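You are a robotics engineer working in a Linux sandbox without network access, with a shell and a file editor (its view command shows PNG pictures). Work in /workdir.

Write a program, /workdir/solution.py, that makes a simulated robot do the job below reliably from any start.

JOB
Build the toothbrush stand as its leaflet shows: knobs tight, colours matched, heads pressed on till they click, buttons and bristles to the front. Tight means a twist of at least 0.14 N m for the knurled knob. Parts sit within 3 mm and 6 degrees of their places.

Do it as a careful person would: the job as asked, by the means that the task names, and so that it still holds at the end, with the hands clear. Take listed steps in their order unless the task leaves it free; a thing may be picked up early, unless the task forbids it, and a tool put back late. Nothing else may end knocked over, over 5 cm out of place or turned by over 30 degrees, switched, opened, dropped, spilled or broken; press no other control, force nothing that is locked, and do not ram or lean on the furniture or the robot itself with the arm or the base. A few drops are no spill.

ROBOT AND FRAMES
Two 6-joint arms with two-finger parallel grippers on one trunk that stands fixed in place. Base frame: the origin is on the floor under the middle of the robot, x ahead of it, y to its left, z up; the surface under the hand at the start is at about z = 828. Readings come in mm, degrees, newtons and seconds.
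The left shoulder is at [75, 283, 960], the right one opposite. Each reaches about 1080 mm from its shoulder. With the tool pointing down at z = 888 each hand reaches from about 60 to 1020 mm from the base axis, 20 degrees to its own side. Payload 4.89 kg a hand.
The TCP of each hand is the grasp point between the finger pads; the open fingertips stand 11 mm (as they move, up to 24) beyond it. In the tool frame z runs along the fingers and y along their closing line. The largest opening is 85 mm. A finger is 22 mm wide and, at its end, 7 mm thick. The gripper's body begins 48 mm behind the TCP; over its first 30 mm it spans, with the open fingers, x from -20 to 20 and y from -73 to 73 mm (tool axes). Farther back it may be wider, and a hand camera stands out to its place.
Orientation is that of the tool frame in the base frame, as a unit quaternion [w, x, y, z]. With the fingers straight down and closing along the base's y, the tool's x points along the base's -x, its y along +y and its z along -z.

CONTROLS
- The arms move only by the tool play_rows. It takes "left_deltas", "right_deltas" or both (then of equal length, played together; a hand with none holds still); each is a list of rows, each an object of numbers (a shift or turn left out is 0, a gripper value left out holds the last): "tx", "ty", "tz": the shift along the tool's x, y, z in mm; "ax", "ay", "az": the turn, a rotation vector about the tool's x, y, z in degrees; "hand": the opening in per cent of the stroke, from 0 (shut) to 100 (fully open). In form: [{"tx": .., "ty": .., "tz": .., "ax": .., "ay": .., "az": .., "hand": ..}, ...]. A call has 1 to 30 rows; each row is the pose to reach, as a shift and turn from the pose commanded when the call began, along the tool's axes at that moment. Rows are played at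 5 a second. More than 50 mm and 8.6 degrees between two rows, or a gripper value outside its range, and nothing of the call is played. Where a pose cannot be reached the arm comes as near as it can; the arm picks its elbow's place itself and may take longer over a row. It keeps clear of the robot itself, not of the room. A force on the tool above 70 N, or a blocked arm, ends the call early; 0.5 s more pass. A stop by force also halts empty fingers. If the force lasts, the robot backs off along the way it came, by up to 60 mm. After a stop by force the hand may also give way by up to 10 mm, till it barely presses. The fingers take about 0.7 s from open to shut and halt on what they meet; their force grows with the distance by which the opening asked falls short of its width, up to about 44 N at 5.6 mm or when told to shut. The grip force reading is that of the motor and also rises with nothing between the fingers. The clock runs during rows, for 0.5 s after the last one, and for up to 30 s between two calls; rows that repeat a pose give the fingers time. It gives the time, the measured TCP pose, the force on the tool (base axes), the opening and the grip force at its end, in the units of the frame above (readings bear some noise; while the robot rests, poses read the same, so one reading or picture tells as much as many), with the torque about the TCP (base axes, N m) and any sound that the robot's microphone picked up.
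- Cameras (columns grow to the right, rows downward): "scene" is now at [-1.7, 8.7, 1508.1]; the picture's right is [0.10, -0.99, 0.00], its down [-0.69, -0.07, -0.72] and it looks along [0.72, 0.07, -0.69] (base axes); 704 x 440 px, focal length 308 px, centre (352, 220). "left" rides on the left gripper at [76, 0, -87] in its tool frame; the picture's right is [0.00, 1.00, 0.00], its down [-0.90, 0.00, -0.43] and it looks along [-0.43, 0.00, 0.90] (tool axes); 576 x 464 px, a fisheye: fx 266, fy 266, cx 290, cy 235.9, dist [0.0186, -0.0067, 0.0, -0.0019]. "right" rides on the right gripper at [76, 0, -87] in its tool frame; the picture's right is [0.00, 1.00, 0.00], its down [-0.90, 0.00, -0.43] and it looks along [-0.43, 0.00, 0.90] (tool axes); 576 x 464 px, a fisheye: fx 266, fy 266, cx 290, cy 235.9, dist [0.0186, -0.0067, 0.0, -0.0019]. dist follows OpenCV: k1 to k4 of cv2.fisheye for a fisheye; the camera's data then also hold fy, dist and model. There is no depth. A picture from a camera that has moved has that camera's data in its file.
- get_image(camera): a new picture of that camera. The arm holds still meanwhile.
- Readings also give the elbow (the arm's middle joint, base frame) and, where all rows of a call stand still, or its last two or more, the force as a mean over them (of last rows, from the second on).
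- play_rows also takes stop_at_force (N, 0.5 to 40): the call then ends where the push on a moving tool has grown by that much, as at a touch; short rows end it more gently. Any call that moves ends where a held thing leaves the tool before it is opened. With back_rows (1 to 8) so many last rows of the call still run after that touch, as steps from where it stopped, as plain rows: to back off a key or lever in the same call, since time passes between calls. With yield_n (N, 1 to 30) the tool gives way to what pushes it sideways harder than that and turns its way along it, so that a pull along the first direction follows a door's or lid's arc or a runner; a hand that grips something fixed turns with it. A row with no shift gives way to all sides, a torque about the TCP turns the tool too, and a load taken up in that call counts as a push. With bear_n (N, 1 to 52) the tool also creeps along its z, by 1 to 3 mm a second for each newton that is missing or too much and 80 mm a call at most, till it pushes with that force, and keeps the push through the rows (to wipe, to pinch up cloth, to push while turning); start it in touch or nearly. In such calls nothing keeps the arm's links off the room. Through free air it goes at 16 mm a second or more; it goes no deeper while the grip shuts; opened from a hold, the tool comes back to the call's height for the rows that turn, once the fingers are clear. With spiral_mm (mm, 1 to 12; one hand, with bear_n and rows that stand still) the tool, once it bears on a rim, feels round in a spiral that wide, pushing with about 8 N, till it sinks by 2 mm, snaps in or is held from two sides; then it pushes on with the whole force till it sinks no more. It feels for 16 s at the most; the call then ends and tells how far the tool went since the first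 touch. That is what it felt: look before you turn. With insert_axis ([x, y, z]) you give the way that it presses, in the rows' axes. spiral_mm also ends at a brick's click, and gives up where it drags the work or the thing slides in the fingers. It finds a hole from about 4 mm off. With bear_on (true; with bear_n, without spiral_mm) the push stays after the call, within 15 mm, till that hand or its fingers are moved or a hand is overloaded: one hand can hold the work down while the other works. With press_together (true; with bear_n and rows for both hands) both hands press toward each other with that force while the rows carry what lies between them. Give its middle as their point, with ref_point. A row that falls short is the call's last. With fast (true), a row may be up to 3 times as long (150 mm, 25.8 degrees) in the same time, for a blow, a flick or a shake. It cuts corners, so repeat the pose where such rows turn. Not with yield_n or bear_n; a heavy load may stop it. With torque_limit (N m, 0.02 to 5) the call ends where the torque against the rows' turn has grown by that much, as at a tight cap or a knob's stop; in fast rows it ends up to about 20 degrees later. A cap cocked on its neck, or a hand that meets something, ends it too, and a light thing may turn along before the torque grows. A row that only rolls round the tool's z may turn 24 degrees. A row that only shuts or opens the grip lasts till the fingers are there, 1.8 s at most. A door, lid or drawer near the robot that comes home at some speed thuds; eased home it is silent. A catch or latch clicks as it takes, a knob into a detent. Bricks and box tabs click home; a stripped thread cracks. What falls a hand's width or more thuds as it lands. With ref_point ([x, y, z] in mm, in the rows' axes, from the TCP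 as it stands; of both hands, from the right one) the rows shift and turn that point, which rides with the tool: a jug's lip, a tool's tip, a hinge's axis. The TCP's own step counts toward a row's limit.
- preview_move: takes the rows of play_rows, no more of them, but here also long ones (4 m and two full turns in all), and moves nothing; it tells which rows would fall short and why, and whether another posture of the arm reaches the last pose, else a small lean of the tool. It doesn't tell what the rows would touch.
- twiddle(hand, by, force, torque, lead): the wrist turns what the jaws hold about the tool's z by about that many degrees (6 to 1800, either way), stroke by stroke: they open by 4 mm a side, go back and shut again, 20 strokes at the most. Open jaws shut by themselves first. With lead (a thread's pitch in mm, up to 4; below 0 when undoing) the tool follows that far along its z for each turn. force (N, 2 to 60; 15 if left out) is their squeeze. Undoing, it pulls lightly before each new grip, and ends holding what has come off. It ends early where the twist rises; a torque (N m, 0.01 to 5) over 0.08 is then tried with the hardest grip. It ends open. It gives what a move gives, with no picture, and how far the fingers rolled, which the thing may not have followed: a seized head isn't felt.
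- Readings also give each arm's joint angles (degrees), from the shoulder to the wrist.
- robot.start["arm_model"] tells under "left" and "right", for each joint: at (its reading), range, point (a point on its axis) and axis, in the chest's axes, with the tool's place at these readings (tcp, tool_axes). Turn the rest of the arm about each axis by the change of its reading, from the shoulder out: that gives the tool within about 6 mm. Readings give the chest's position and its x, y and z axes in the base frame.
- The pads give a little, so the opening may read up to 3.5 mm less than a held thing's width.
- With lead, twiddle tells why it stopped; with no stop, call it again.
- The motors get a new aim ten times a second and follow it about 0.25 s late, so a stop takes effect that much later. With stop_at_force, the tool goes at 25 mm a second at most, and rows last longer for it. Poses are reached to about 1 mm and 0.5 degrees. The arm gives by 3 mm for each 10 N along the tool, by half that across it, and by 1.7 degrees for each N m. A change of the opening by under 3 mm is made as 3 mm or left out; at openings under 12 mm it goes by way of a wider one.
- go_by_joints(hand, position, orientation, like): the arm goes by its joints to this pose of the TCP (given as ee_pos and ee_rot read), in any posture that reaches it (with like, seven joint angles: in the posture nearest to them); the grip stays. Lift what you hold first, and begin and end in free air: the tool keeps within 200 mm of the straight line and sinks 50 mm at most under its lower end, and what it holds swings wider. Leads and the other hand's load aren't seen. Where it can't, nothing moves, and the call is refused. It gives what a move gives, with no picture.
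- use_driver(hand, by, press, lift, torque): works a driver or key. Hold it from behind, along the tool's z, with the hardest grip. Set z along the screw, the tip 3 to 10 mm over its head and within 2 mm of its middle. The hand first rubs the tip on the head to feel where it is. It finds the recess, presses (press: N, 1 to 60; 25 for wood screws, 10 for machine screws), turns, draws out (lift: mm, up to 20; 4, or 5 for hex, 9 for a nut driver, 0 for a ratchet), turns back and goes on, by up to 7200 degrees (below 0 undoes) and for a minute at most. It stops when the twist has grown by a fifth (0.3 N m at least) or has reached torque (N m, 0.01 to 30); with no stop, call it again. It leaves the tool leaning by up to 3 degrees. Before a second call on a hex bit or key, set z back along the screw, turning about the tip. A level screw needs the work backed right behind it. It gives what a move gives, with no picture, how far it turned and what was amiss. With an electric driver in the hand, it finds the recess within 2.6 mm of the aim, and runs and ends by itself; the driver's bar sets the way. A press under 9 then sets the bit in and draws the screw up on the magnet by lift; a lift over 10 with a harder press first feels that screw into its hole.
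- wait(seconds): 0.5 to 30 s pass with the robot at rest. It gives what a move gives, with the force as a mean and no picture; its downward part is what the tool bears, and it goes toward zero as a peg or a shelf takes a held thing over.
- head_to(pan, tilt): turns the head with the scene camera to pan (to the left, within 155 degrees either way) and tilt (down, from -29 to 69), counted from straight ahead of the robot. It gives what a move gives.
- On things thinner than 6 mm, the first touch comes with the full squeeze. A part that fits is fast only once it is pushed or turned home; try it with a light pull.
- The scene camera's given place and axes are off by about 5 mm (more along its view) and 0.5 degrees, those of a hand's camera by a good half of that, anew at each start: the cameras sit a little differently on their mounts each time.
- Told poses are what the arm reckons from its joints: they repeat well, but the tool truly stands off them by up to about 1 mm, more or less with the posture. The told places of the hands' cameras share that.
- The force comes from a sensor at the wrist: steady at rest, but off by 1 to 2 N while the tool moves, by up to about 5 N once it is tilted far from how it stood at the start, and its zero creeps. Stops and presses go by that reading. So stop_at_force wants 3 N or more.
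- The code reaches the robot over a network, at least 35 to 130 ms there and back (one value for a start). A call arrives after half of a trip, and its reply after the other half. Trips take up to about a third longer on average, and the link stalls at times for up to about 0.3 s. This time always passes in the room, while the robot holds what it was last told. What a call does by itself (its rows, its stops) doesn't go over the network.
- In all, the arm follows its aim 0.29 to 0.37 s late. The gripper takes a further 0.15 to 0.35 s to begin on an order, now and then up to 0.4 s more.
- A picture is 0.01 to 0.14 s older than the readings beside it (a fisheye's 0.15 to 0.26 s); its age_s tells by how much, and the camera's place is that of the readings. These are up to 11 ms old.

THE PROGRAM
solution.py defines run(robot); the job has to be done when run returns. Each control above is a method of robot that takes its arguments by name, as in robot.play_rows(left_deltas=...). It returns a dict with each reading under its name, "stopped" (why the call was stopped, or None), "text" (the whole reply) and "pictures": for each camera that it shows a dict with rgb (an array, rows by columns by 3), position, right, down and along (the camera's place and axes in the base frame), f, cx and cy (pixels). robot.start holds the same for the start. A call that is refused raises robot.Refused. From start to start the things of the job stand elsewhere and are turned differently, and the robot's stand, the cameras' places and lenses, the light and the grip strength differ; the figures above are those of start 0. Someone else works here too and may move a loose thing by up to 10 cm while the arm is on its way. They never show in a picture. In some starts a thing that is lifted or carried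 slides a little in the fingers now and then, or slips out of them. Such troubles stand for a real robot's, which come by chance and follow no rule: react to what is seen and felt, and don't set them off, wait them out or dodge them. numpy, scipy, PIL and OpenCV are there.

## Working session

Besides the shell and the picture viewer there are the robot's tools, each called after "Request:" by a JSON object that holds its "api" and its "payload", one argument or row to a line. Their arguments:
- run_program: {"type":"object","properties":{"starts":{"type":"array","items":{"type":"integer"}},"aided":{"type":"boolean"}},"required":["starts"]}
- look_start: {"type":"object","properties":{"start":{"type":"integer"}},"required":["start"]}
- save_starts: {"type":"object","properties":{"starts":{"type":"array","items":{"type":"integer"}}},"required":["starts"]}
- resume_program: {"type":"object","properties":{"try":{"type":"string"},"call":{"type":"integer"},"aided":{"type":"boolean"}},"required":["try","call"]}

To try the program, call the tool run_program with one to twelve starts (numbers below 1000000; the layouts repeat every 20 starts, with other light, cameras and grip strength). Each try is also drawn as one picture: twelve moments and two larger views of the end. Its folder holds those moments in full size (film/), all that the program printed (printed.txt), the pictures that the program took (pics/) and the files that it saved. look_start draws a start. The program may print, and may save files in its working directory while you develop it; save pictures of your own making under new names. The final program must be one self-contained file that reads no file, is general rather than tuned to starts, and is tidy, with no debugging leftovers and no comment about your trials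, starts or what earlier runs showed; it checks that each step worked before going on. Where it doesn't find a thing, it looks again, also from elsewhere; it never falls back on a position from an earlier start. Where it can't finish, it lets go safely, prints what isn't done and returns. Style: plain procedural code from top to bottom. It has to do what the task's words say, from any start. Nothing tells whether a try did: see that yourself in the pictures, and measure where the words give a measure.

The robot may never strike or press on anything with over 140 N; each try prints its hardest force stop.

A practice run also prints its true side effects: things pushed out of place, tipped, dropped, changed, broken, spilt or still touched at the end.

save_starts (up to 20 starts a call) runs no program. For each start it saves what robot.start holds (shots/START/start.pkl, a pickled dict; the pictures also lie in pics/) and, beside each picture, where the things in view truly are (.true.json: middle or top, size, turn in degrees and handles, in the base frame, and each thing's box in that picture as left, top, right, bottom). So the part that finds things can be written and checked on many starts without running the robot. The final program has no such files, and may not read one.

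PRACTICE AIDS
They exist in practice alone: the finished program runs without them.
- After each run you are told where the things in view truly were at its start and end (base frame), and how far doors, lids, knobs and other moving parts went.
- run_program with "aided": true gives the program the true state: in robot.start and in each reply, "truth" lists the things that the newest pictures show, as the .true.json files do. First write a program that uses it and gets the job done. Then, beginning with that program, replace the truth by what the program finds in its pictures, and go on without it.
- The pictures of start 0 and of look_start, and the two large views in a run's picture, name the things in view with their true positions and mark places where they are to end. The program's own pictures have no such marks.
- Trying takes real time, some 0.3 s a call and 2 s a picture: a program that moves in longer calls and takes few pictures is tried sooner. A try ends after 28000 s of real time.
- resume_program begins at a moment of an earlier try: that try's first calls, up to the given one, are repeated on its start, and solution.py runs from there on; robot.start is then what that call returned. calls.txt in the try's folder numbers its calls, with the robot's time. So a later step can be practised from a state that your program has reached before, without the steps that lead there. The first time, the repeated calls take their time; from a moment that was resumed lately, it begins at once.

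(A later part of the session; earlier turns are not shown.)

View /workdir/v/a.png

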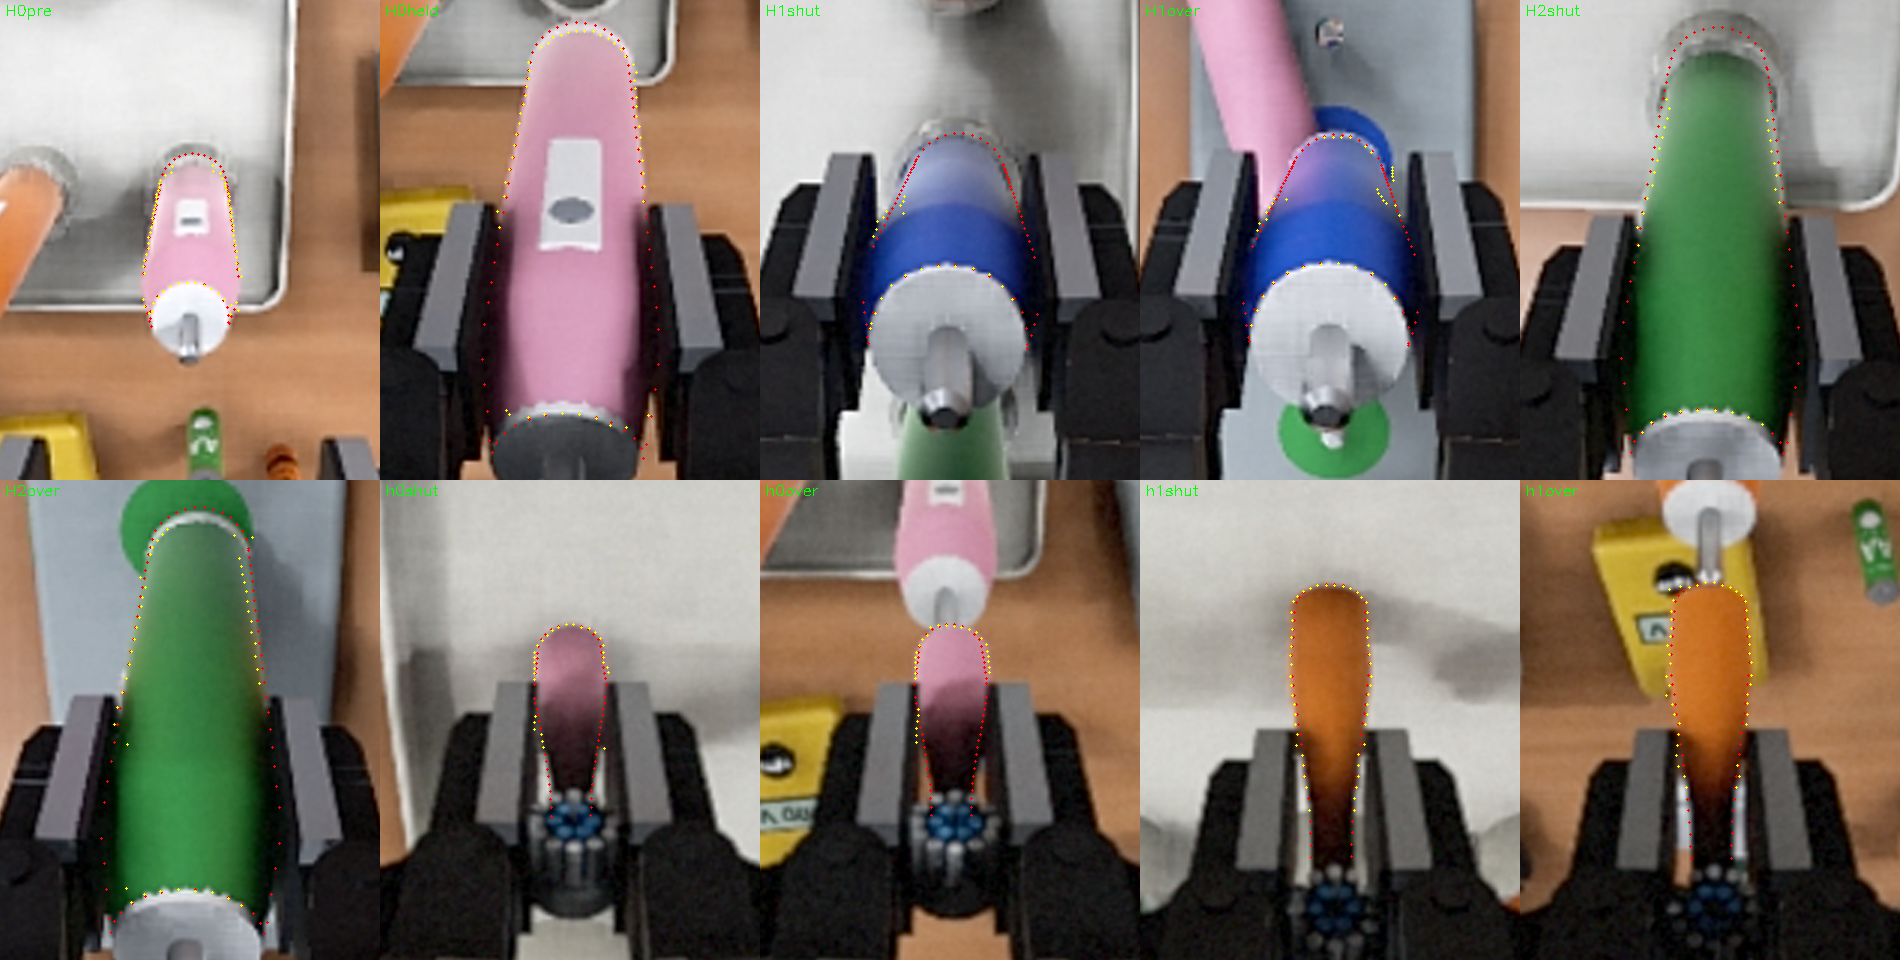

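```bash
cd /workdir && ls && cat build.sh && wc -l src/* && cat src/a_head.py src/b_arm.py
```

```text
__pycache__
build.sh
core.py
dev_cal.py
dev_col.py
dev_geo.py
dev_reach.py
dev_truth.py
dev_truth2.py
devlib.py
explib.py
old
pics
runs
shots
solution.py
src
start0
t_base.py
t_data.py
t_det.py
t_fit.py
t_k.py
t_leaf.py
t_prof.py
v
#!/bin/bash
# build.sh FILES... : joins the parts into solution.py
cd /workdir/src; cat [a-y]_*.py > ../core.py; cat ../core.py "$@" > ../solution.py; python3 -m py_compile ../solution.py
   87 src/a_head.py
   89 src/b_arm.py
  145 src/c_move.py
  291 src/d_see.py
   37 src/dev.txt
   80 src/e_world.py
  133 src/f_find.py
    1 src/known.txt
   30 src/z_data.py
    1 src/z_none.py
  129 src/z_phys.py
 1023 total
"""Builds the toothbrush stand: spacers, rack plate, knobs, handles, heads, beaker.

Lengths are in mm, angles in degrees, forces in N. A pose is [x, y, z, yaw, tilt]: the tool
points down, is tilted about its closing line (towards its camera's side) and then yawed.
"""
import cv2
import numpy as np
from scipy.optimize import least_squares
from scipy.spatial.transform import Rotation

# The kit. Places on the base run along it from the middle of its four discs.
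BASE_THICK = 22.5
DISCS = (-67.5, -22.5, 22.5, 67.5)
DISC_RADIUS = 18.5
RODS = (-106.0, 106.0)
ROD_HEIGHT = 74.5
RING = 159.0
PLATE_HOLE = 13.75
TRAY_FLOOR = 4.0
LEAFLET_LEAN = 33.0
SIZE = {  # radius and height
    "spacer": (7.5, 55.0), "knob": (11.0, 18.0), "beaker": (28.0, 85.0),
    "handle": (13.0, 150.0), "head": (6.8, 68.0), "plate": (24.0, 8.0),
}
PROFILE = {  # heights and radii of the coloured bodies
    "handle": ((0, 13.0), (108, 13.0), (129, 9.5)),
    "head": ((0, 6.4), (14, 6.8), (30, 4.7), (42, 3.3), (50, 2.9)),
    "beaker": ((0, 28.0), (85, 28.0)),
}
COLOURS = ("blue", "pink", "green", "orange")
HUES = {  # middle hue, its tolerance, least saturation
    "blue": (225, 25, 0.40), "pink": (340, 24, 0.16), "green": (122, 30, 0.28),
    "orange": (20, 14, 0.70), "teal": (174, 18, 0.35), "bamboo": (42, 10, 0.33), "wood": (25, 9, 0.33),
}

# The robot.
UPPER_ARM, FOREARM, ARM_OFFSET, WRIST, TOOL = 425.0, 392.2, 134.0, 100.0, 242.0
STROKE = 85.0
UP = np.array([0.0, 0.0, 1.0])

state = {}


class Trouble(Exception):
    """A step did not work."""


# ---------------------------------------------------------------- geometry

def heading(angle):
    return np.array([np.cos(np.radians(angle)), np.sin(np.radians(angle)), 0.0])


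def wrap(angle):
    return (angle + 180.0) % 360.0 - 180.0


def bearing(vector):
    return np.degrees(np.arctan2(vector[1], vector[0]))


def unit(vectors):
    return vectors / (np.linalg.norm(vectors, axis=-1, keepdims=True) + 1e-9)


def yaw_axes(yaw):
    return np.stack([heading(yaw), heading(yaw + 90), UP], 1)


def tool_axes(pose):
    c, s = np.cos(np.radians(pose[4])), np.sin(np.radians(pose[4]))
    return yaw_axes(pose[3]) @ np.array([[-c, 0, -s], [0, 1, 0], [s, 0, -c]])


def make_pose(point, yaw, tilt=0.0):
    return np.array([point[0], point[1], point[2], yaw, tilt], float)


def raised(pose, height):
    return pose + np.array([0, 0, height, 0, 0])


def on_base(along, height=0.0, across=0.0):
    """A point given in the frame of the stand's base; across is positive towards its back."""
    base = state["base"]
    return base["at"] + yaw_axes(base["yaw"]) @ np.array([along, across, height])


# ---------------------------------------------------------------- arm and room model

def arm_shape(hand, pose):
    """Returns the reach to spare (below 0: out of reach) and balls that cover the arm."""
    axes, shoulder = tool_axes(pose), state["shoulder"][hand]
    side = 1.0 if hand == "left" else -1.0
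    wrist = pose[:3] - TOOL * axes[:, 2]
    out = wrist - shoulder
    radius = max(np.hypot(out[0], out[1]), ARM_OFFSET + 1)
    azimuth = np.degrees(np.arctan2(out[1], out[0]) + side * np.arcsin(ARM_OFFSET / radius))
    normal = heading(azimuth + 90)
    link = np.cross(axes[:, 2], normal)
    link /= np.linalg.norm(link)
    knuckle = wrist - WRIST * link
    forearm_end = knuckle + side * ARM_OFFSET * normal
    span = forearm_end - shoulder
    length = np.linalg.norm(span)
    roll = np.degrees(np.arctan2(link @ axes[:, 1], -link @ axes[:, 0]))
    roll = abs(pose[3] - azimuth + wrap(-roll - pose[3] + azimuth))
    spare = min(UPPER_ARM + FOREARM - 6 - length, length - 250, 5 * (170 - roll))
    foot = min((length ** 2 + UPPER_ARM ** 2 - FOREARM ** 2) / (2 * length), UPPER_ARM)
    elbow = shoulder + (span * foot + np.cross(span, normal) * np.sqrt(UPPER_ARM ** 2 - foot ** 2)) / length
    centres = [wrist, knuckle, (knuckle + forearm_end) / 2]
    centres += [forearm_end + (elbow - forearm_end) * k for k in (0, 0.15, 0.3, 0.45)]
    return spare, np.c_[centres, np.full(len(centres), 56.0)]


def fingertip(opening):
    """How far the fingertips stand beyond the TCP."""
    return np.sqrt(57.15 ** 2 - (opening / 2 - 5.4) ** 2) - 32.6


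def gripper_shape(opening):
    """Balls (x, y, z, radius) that cover the gripper, in the tool frame."""
    opening = round(opening)
    if opening not in state["shapes"]:
        half, tip = opening / 2, fingertip(opening)
        knee = np.array([57 + 0.11 * opening, -64 - 0.28 * opening])
        rods = [  # from (y, z), to (y, z), radius, half width
            ((half + 3.5, tip - 3.5), (half + 3.5, tip - 36), 3.5, 8),
            ((half + 9, tip - 9), (half + 9, tip - 36), 4, 6),
            ((half + 9, tip - 43), (half + 27, tip - 51), 6.5, 9),
            ((half + 27, tip - 51), knee, 6.5, 9),
            ((half + 8, tip - 46), (14, -80), 6, 14),
            (knee, (30, -84), 6.5, 3),
            ((6, -59), (32, -84), 10, 11),
        ]
        balls = []
        for start, end, radius, width in rods:
            count = int(np.hypot(*np.subtract(end, start)) / radius) + 2
            for y, z in np.linspace(start, end, count):
                balls += [(x, s * y, z, radius) for x in (-width, 0, width) for s in (-1, 1)]
        balls += [(x, y, -110, 12) for x in (-27, 0, 27) for y in (-20, 20)]
        balls += [(0, 0, z, 41) for z in (-125, -150, -175, -200)]
        balls += [(-46, y, z, 13) for y in (-9, 9) for z in (-92, -105, -118)]
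        balls += [(78, 0, -100, 21), (55, 0, -114, 11)]
        state["shapes"][opening] = np.array(balls, float)
    return state["shapes"][opening]


def block(centre, half, yaw=0.0, corner=0.0, axes=None):
    """An obstacle: a box whose upright edges may be rounded."""
    axes = yaw_axes(yaw) if axes is None else axes
    return np.r_[centre, axes.ravel(), half, corner]


def post(foot, radius, height):
    return block(foot + UP * height / 2, (radius, radius, height / 2), corner=radius)


def distances(points, blocks):
    """Signed distance of each point from the nearest of the blocks."""
    blocks = np.asarray(blocks)
    local = np.abs((points[None] - blocks[:, None, :3]) @ blocks[:, 3:12].reshape(-1, 3, 3))
    corner = blocks[:, None, 15]
    beyond = local - blocks[:, None, 12:15]
    flat = beyond[..., :2] + corner[..., None]
    side = np.linalg.norm(np.maximum(flat, 0), axis=2) + np.minimum(flat.max(2), 0) - corner
    top = beyond[..., 2]
    return (np.hypot(np.maximum(side, 0), np.maximum(top, 0)) + np.minimum(np.maximum(side, top), 0)).min(0)


def clearance(hand, pose, balls, blocks):
    """Returns the reach to spare and the least gap between arm, gripper or load and the blocks."""
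    spare, arm = arm_shape(hand, pose)
    centres = np.r_[pose[:3] + balls[:, :3] @ tool_axes(pose).T, arm[:, :3]]
    return spare, (distances(centres, blocks) - np.r_[balls[:, 3], arm[:, 3] + 10]).min()
```

```bash
cd /workdir && cat src/c_move.py src/d_see.py
```

```text
# ---------------------------------------------------------------- moving

def call(name, **arguments):
    reply = getattr(state["robot"], name)(**arguments)
    state["reply"] = reply
    return reply


def measured(hand):
    """The TCP's place and the tool's axes, as last read."""
    reply = state["reply"]
    w, x, y, z = reply[hand + "_ee_rot"]
    return np.array(reply[hand + "_ee_pos"], float), Rotation.from_quat([x, y, z, w]).as_matrix()


def pose_of(hand):
    place, axes = measured(hand)
    joints = state["reply"][hand + "_joint angles"]
    rough = (joints[6] - joints[0]) * (1 if hand == "left" else -1)
    yaw = rough + wrap(np.degrees(np.arctan2(-axes[0, 1], axes[1, 1])) - rough)
    return make_pose(place, yaw, np.degrees(np.arctan2(-axes[:, 2] @ heading(yaw), -axes[2, 2])))


def opening_of(hand):
    return float(np.clip(state["reply"][hand + "_opening"], 0, STROKE))


def force_on(hand):
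    return np.array(state["reply"][hand + "_contact_force"], float)


def make_row(shift, turn=(0, 0, 0)):
    return dict(zip(("tx", "ty", "tz", "ax", "ay", "az"), map(float, np.r_[shift, turn])))


def play(hand, rows, **options):
    return call("play_rows", **{hand + "_deltas": rows}, **options)


def play_poses(hand, poses, opening=None, **options):
    """Plays the poses as rows; returns why the arm was stopped, or None."""
    for first in range(0, len(poses), 30):
        place, axes = measured(hand)
        rows = [make_row(axes.T @ (pose[:3] - place),
                         Rotation.from_matrix(axes.T @ tool_axes(pose)).as_rotvec(degrees=True))
                for pose in poses[first:first + 30]]
        if opening is not None:
            rows[0]["hand"] = 100 * opening / STROKE
        if play(hand, rows, **options)["stopped"]:
            return state["reply"]["stopped"]
    return None


def spaced(waypoints, step, turn=7.0):
    """Poses along the waypoints, a step apart at most, closer together at both ends."""
    waypoints = np.array(waypoints)
    legs = np.diff(waypoints, axis=0)
    lengths = np.maximum(np.linalg.norm(legs[:, :3], axis=1) / step, np.linalg.norm(legs[:, 3:], axis=1) / turn)
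    poses = []
    for start, leg, length in zip(waypoints, legs, lengths):
        count = int(np.ceil(length))
        poses += [start + leg * k / count for k in range(1, count + 1)]
    return poses or [waypoints[-1]]


def glide(hand, waypoints, opening=None, step=40.0, **options):
    """Moves through the waypoints and comes to rest; returns why it was stopped, or None."""
    start = pose_of(hand)
    poses = [start] + spaced([start] + list(waypoints), step)
    eased = [0.7 * poses[0] + 0.3 * poses[1]] + poses[1:-1] + [0.3 * poses[-2] + 0.7 * poses[-1]]
    return play_poses(hand, eased + [poses[-1]] * 2, opening, **options)


def settle(hand, pose):
    """Takes out what is left between the pose reached and the pose wanted."""
    for _ in range(4):
        place, axes = measured(hand)
        turn = Rotation.from_matrix(axes.T @ tool_axes(pose)).magnitude()
        if np.linalg.norm(pose[:3] - place) < 0.25 and np.degrees(turn) < 0.2:
            return
        play_poses(hand, spaced([pose_of(hand), pose], 20) + [pose] * 2)


def shift(hand, by, step=8.0, **options):
    """Shifts the tool in a straight line; returns why it was stopped, or None."""
    by = measured(hand)[1].T @ np.asarray(by, float)
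    count = int(np.clip(np.ceil(np.linalg.norm(by) / step), 1, 29))
    rows = [make_row(by * k / count) for k in range(1, count + 1)]
    return play(hand, rows + rows[-1:], **options)["stopped"]


def set_opening(hand, opening):
    """Opens or shuts the fingers; returns the opening reached."""
    play(hand, [{"hand": 100 * opening / STROKE}] * 3)
    return opening_of(hand)


def within_reach(hand, pose, spare=15.0):
    """The pose, drawn in towards the shoulder as far as the arm's reach asks."""
    pose = pose.copy()
    inward = state["shoulder"][hand][:2] - pose[:2]
    for _ in range(30):
        if arm_shape(hand, pose)[0] >= spare:
            break
        pose[:2] += 10 * inward / np.linalg.norm(inward)
    return pose


def travel(hand, goal, opening=None, load=None):
    """Goes to the goal by a way that keeps arm, gripper and load clear of everything known."""
    start, blocks = pose_of(hand), obstacles()
    balls = gripper_shape(opening_of(hand))
    if opening is not None:
        balls = np.r_[balls, gripper_shape(opening)]
    if load is not None:
        balls = np.r_[balls, load]
    ends = [clearance(hand, pose, balls, blocks) for pose in (start, goal)]
    least_spare = min(0.0, ends[0][0], ends[1][0]) - 1
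    ways = [[goal]]
    for height in max(start[2], goal[2]) + np.array([0, 25, 50, 80, 120, 160, 220]):
        above = [within_reach(hand, raised(pose, height - pose[2]), 3) for pose in (start, goal)]
        middle = (above[0] + above[1]) / 2
        middle[:2] += 0.2 * (state["shoulder"][hand][:2] * (1, 0) - middle[:2])
        ways += [above + [goal], [above[0], middle, above[1], goal]]
    best = (-np.inf, None)
    for way in ways:
        worst = np.inf
        for pose in spaced([start] + way, 12, 6):
            spare, gap = clearance(hand, pose, balls, blocks)
            wanted = min([25.0] + [end[1] + 0.15 * np.linalg.norm(pose[:3] - at[:3])
                                   for end, at in zip(ends, (start, goal))])
            worst = min(worst, gap - wanted, -100 if spare < least_spare else np.inf)
            if worst <= best[0]:
                break
        if worst > best[0]:
            best = (worst, way)
        if best[0] > -1:
            break
    if best[0] < -18:
        raise Trouble("no clear way for the %s hand" % hand)
    stopped = glide(hand, best[1], opening, 40 if load is None else 30)
    if stopped:
        raise Trouble("the %s hand was stopped on its way: %s" % (hand, stopped))


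# ---------------------------------------------------------------- pictures

def make_view(picture):
    axes = np.stack([picture["right"], picture["down"], picture["along"]], 1)
    rgb = picture["rgb"].astype(np.float32) / 255
    view = {"rgb": rgb, "told": (np.array(picture["position"], float), axes),
            "focal": np.array([picture["f"], picture.get("fy", picture["f"])]),
            "centre": np.array([picture["cx"], picture["cy"]]),
            "dist": picture["dist"] if picture.get("model") == "fisheye" else None,
            "free": np.ones(rgb.shape[:2], np.float32)}
    return mounted(view, np.zeros(6))


def mounted(view, error):
    """The view with its camera shifted and turned on its mount by the given error."""
    place, axes = view["told"]
    return dict(view, place=place + axes @ error[:3],
                axes=axes @ Rotation.from_rotvec(error[3:], degrees=True).as_matrix())


def project(view, points):
    local = (np.asarray(points) - view["place"]) @ view["axes"]
    if view["dist"] is None:
        scale = 1 / np.maximum(local[..., 2], 1e-3)
    else:
        radius = np.hypot(local[..., 0], local[..., 1]) + 1e-9
        angle = np.minimum(np.arctan2(radius, local[..., 2]), 1.6)
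        scale = angle * np.polyval(np.r_[view["dist"][::-1], 1], angle ** 2) / radius
    return view["centre"] + view["focal"] * local[..., :2] * scale[..., None]


def sample(view, points, layer="rgb"):
    """What the picture shows at a grid (rows by columns by 3) of points in the room."""
    pixels = project(view, points).astype(np.float32)
    mode = cv2.INTER_CUBIC if layer == "rgb" else cv2.INTER_LINEAR
    return cv2.remap(view[layer], pixels[..., 0], pixels[..., 1], mode)


def cover(view, centres, radii):
    """Marks the pixels that the given balls hide."""
    ranges = np.linalg.norm(centres - view["place"], axis=1)
    for pixel, radius, distance in zip(project(view, centres), radii, ranges):
        if distance > 1.5 * radius:
            size = view["focal"][0] * np.arcsin(radius / distance)
            cv2.circle(view["free"], (int(pixel[0]), int(pixel[1])), int(size + 1), 0.0, -1)


def hand_view(hand, picture):
    view = mounted(make_view(picture), state["mount"][hand])
    view["tool"] = place, axes = measured(hand)
    rows, columns = np.indices(view["free"].shape)
    view["free"][np.hypot(columns - view["centre"][0], rows - view["centre"][1]) > 1.06 * view["focal"][0]] = 0
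    balls = gripper_shape(opening_of(hand))
    balls = balls[balls[:, 0] < 40]
    cover(view, place + balls[:, :3] @ axes.T, balls[:, 3])
    return view


def look(camera):
    picture = state["robot"].get_image(camera=camera)["pictures"][camera]
    return make_view(picture) if camera == "scene" else hand_view(camera, picture)


def level_grid(centre, half_x, half_y, cell):
    """Points of a level plane; rows run along x and columns along y."""
    x, y = np.meshgrid(np.arange(-half_x, half_x + cell / 2, cell),
                       np.arange(-half_y, half_y + cell / 2, cell), indexing="ij")
    return np.stack([x, y, 0 * x], -1) + centre


def shade(rgb, name):
    """From 0 to 1: how well the pixels fit a named colour."""
    hue, saturation, value = np.moveaxis(cv2.cvtColor(np.clip(rgb, 1e-3, 1).astype(np.float32), cv2.COLOR_RGB2HSV), -1, 0)
    if name == "black":
        return np.clip((0.24 - value) / 0.08, 0, 1)
    if name == "grey":
        return np.clip((0.32 - saturation) / 0.1, 0, 1) * np.clip((value - 0.15) / 0.06, 0, 1)
    if name == "white":
        return np.clip((0.30 - saturation) / 0.1, 0, 1) * np.clip((value - 0.40) / 0.15, 0, 1)
    middle, tolerance, least = HUES[name]
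    return (np.clip((tolerance - np.abs(wrap(hue - middle))) / 4 + 0.5, 0, 1)
            * np.clip((saturation - least) / 0.1 + 0.5, 0, 1) * np.clip((value - 0.06) / 0.05, 0, 1))


def smooth(layer, sigma):
    return cv2.GaussianBlur(layer.astype(np.float32), (0, 0), sigma)


def match(grid, probes, yaws):
    """Finds a pattern on a level grid. A probe is (layer, along, across); returns place, yaw, mean."""
    cell = grid[1, 0, 0] - grid[0, 0, 0]
    pad = int(max(np.hypot(along, across) for _, along, across in probes) / cell) + 2
    padded = {id(layer): np.pad(layer, pad) for layer, _, _ in probes}
    rows, columns = grid.shape[:2]
    best = (None, 0.0, -np.inf)
    for yaw in yaws:
        total = np.zeros((rows, columns), np.float32)
        for layer, along, across in probes:
            i, j = np.round((along * heading(yaw) + across * heading(yaw + 90))[:2] / cell).astype(int) + pad
            total += padded[id(layer)][i:i + rows, j:j + columns]
        if total.max() / len(probes) > best[2]:
            best = (grid.reshape(-1, 3)[total.argmax()].copy(), float(yaw), total.max() / len(probes))
    return best



# ---------------------------------------------------------------- fitting outlines
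# An outline is a list of strands: (points, tangents, outward, colour inside, colour outside or None).

def circle(centre, radius, count, axes=np.eye(3)):
    """Points, tangents and outward directions of a circle about the third of the axes."""
    angles = np.arange(count) * 2 * np.pi / count
    outward = np.outer(np.cos(angles), axes[:, 0]) + np.outer(np.sin(angles), axes[:, 1])
    return centre + radius * outward, np.cross(axes[:, 2], outward), outward


def find_edges(view, strand, reach):
    """Looks across a strand for its edge in the picture.

    Returns the directions searched, how far off the edge lies, where it was found and where
    the strand is in sight at all.
    """
    points, tangents, outward, inside, outside = strand
    normals = unit(np.cross(tangents, points - view["place"]))
    normals *= np.sign((normals * outward).sum(1, keepdims=True) + 1e-9)
    step = np.linalg.norm(points - view["place"], axis=1).mean() / view["focal"][0] / 4
    half = int(reach / step) + 1
    steps = np.arange(-half - 14, half + 15) * step
    grid = points[:, None] + normals[:, None] * steps[None, :, None]
    rgb = cv2.blur(sample(view, grid), (3, 1))
    within = cv2.blur(shade(rgb, inside).astype(np.float32), (9, 1))
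    beyond = 1 - within if outside is None else cv2.blur(shade(rgb, outside).astype(np.float32), (9, 1))
    tried, rows = np.arange(14, 2 * half + 15), np.arange(len(points))[:, None]
    contrast = np.linalg.norm(rgb[:, tried + 5] - rgb[:, tried - 5], axis=2)
    merit = within[:, tried - 7] * beyond[:, tried + 7]
    best = ((merit * np.minimum(contrast, 0.3)) * (1 - 0.3 * np.abs(steps[tried]) / reach)).argmax(1)[:, None]
    near = best + 14 + np.arange(-9, 10)
    change = (rgb[rows, best + 24] - rgb[rows, best + 4])
    slope = ((rgb[rows, near + 1] - rgb[rows, near - 1]) * change).sum(2)
    weight = np.maximum(slope - 0.4 * slope.max(1, keepdims=True), 0) + 1e-9
    in_sight = sample(view, points[None], "free")[0] > 0.5
    found = in_sight & (merit[rows, best][:, 0] > 0.3) & (contrast[rows, best][:, 0] > 0.04)
    return normals, (weight * steps[near]).sum(1) / weight.sum(1), found, in_sight


def fit_outline(views, outline, at, axes, play, reaches, frame=np.eye(3)):
    """Shifts and turns a thing till outline(view, at, axes) lies on the edges in the views.

    play tells how far it may well shift along, and turn about, the axes of the frame.
    Returns its place, its axes, the share of the outline in sight that fits, and how many points do.
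    """
    firmness = 1 / np.maximum(np.r_[play[:3], np.radians(play[3:])], 1e-4) ** 2
    total = np.zeros(6)
    for reach in reaches:
        rows, misses, pixel, sighted = [], [], [], 0
        for view in views:
            for strand in outline(view, at, axes):
                if len(strand[0]):
                    normals, offsets, found, in_sight = find_edges(view, strand, reach)
                    rows.append(np.c_[normals @ frame, np.cross(strand[0] - at, normals) @ frame][found])
                    misses.append(offsets[found])
                    pixel.append(np.linalg.norm(strand[0][found] - view["place"], axis=1) / view["focal"][0])
                    sighted += in_sight.sum()
        if sum(map(len, misses)) < 6:
            return at, axes, 0.0, 0
        rows, misses, pixel = np.concatenate(rows), np.concatenate(misses), np.concatenate(pixel)
        move = np.zeros(6)
        for scale in (1.0, 0.5, 0.3, 0.2, 0.2):
            weight = 1 / (1 + ((misses - rows @ move) / np.maximum(scale * reach, 0.4 * pixel)) ** 2) / pixel ** 2
            move = np.linalg.solve(rows.T @ (weight[:, None] * rows) + np.diag(firmness),
                                   rows.T @ (weight * misses) - firmness * total)
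        total += move
        at, axes = at + frame @ move[:3], Rotation.from_rotvec(frame @ move[3:]).as_matrix() @ axes
    fitting = int((np.abs(misses - rows @ move) < 0.25 + 0.7 * pixel).sum())
    return at, axes, fitting / sighted, fitting


def base_outline(view, at, axes):
    return [circle(at + along * axes[:, 0], DISC_RADIUS, 48, axes) + (colour, "grey")
            for along, colour in zip(DISCS, state["base"]["colours"])]


def plate_outline(view, at, axes):
    """The plate's edges: of each wall the upper or the lower one, whichever borders on the background."""
    sides = [((along, side * 24.0, 0), (1, 0, 0), (0, side, 0)) for along in range(-112, 113, 7) for side in (-1, 1)]
    sides += [((side * 120.0, across, 0), (0, 1, 0), (side, 0, 0)) for across in range(-18, 19, 3) for side in (-1, 1)]
    for along in DISCS:
        rim, tangents, outward = circle(np.array([along, 0, 0]), PLATE_HOLE, 24)
        sides += list(zip(rim, tangents, -outward))
    points, tangents, outward = np.moveaxis(np.array(sides, float), 1, 0) @ axes.T
    wall_hidden = ((view["place"] - at - points) * outward).sum(1, keepdims=True) < 0
    return [(at + points + wall_hidden * SIZE["plate"][1] * axes[:, 2], tangents, outward, "bamboo", None)]


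def body_outline(part):
    """The outline of a handle, head or beaker, which are turned shapes."""
    profile = np.array(PROFILE[part["kind"]], float)
    heights = np.arange(1.5, profile[-1, 0], profile[-1, 0] / 25)
    radii = np.interp(heights, *profile.T)
    slopes = np.interp(heights + 0.5, *profile.T) - np.interp(heights - 0.5, *profile.T)

    def outline(view, at, axes):
        axis, sight = axes[:, 2], view["place"] - at
        level, aside = sight @ axis, sight - (sight @ axis) * axis
        cosine = (radii - slopes * (heights - level)) / (np.linalg.norm(aside) + 1e-6)
        shown = np.abs(cosine) < 1
        strands = []
        for side in (-1, 1):
            outward = np.outer(cosine[shown], unit(aside)) + np.outer(
                side * np.sqrt(1 - cosine[shown] ** 2), np.cross(axis, unit(aside)))
            points = at + np.outer(heights[shown], axis) + radii[shown, None] * outward
            strands.append((points, axis + slopes[shown, None] * outward, outward))
        for end, way in ((0, -1), (-1, 1))[:1 if part["kind"] == "head" else 2]:
            height, radius = profile[end]
            points, tangents, outward = circle(at + height * axis, radius, int(radius) + 20, axes)
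            wall_seen = ((view["place"] - points) * (outward - slopes[end] * axis)).sum(1) > 0
            face_seen = way * (level - height) > 0 and (part["kind"] != "handle" or end == 0)
            keep = wall_seen != face_seen
            strands.append((points[keep], tangents[keep], outward[keep] if face_seen else 0 * outward[keep] + way * axis))
        return [tuple(np.concatenate(pieces) for pieces in zip(*strands)) + (part["colour"], None)]

    return outline


def top_outline(part):
    """The outline of the shiny top of a spacer or knob."""
    def outline(view, at, axes):
        top = at + SIZE[part["kind"]][1] * axes[:, 2]
        if part["kind"] == "knob":
            points, tangents, outward = circle(top, 9.8, 48, axes)
            far = outward @ unit(view["place"] - top) < 0.15
            return [(points[far], tangents[far], outward[far], "grey", None)]
        points, tangents, outward = circle(top, 3.7, 16, axes)
        return [circle(top, 7.4, 32, axes) + ("grey", None), (points, tangents, -outward, "grey", None)]

    return outline


def outline_of(part):
    if part["kind"] == "plate":
        return plate_outline
    return body_outline(part) if part["kind"] in PROFILE else top_outline(part)


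# ---------------------------------------------------------------- finding the base

def spot_base(view):
    """Looks for four coloured discs in a row on grey; returns the base or None."""
    grid = level_grid((720, 20, state["table"] + BASE_THICK), 330, 480, 3.0)
    rgb, free = sample(view, grid), sample(view, grid, "free")
    colours = {name: smooth(shade(rgb, name) * free, 2) for name in COLOURS}
    coloured, grey = np.max(list(colours.values()), 0), smooth(shade(rgb, "grey") * free, 1)
    probes = [(coloured, along + dx, dy) for along in DISCS for dx, dy in ((-8, 0), (8, 0), (0, -8), (0, 8))]
    probes += [(grey, along, across) for along in (-100, -45, 0, 45, 100, 140, 180) for across in (-30, 30)]
    at, yaw, score = match(grid, probes, range(0, 360, 2))
    base = {"at": at, "yaw": wrap(yaw)}
    spots = [np.round((at + along * heading(yaw) - grid[0, 0])[:2] / 3).astype(int) for along in DISCS]
    spots = np.clip(spots, 0, np.array(grey.shape) - 1)
    base["colours"] = [max(COLOURS, key=lambda name: colours[name][i, j]) for i, j in spots]
    return base if score > 0.6 and len(set(base["colours"])) == 4 else None


def fit_mount(hand, views):
    """Finds how the camera sits on its mount, and where the base is, from views of the discs."""
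    base, error = state["base"], state["mount"][hand]
    for reaches in ((8, 4, 2), (3, 1.5)):
        seen = []
        for view in views:
            view = mounted(view, error)
            for along, colour in zip(DISCS, base["colours"]):
                centre, _, _, count = fit_outline(
                    [view], lambda view, at, axes: [circle(at, DISC_RADIUS, 48) + (colour, "grey")],
                    on_base(along), np.eye(3), (20, 20, 0, 0, 0, 0), reaches)
                if count > 32:
                    seen.append((view, along, project(view, centre)))
        if len(seen) < 2.5 * len(views):
            return False

        def misses(q):
            pixels = [project(mounted(view, q[4:]), q[:3] + along * heading(q[3])) - pixel
                      for view, along, pixel in seen]
            return np.r_[np.ravel(pixels), q[4:7] * 0.1, q[7:] * 1.0]

        fit = least_squares(misses, np.r_[base["at"], base["yaw"], error], loss="soft_l1", f_scale=0.3)
        base["at"], base["yaw"], error = fit.x[:3], fit.x[3], fit.x[4:]
    if np.percentile(np.abs(fit.fun), 90) > 0.7:
        return False
    state["mount"][hand] = error
    state["table"] = base["at"][2] - BASE_THICK
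    return True
```

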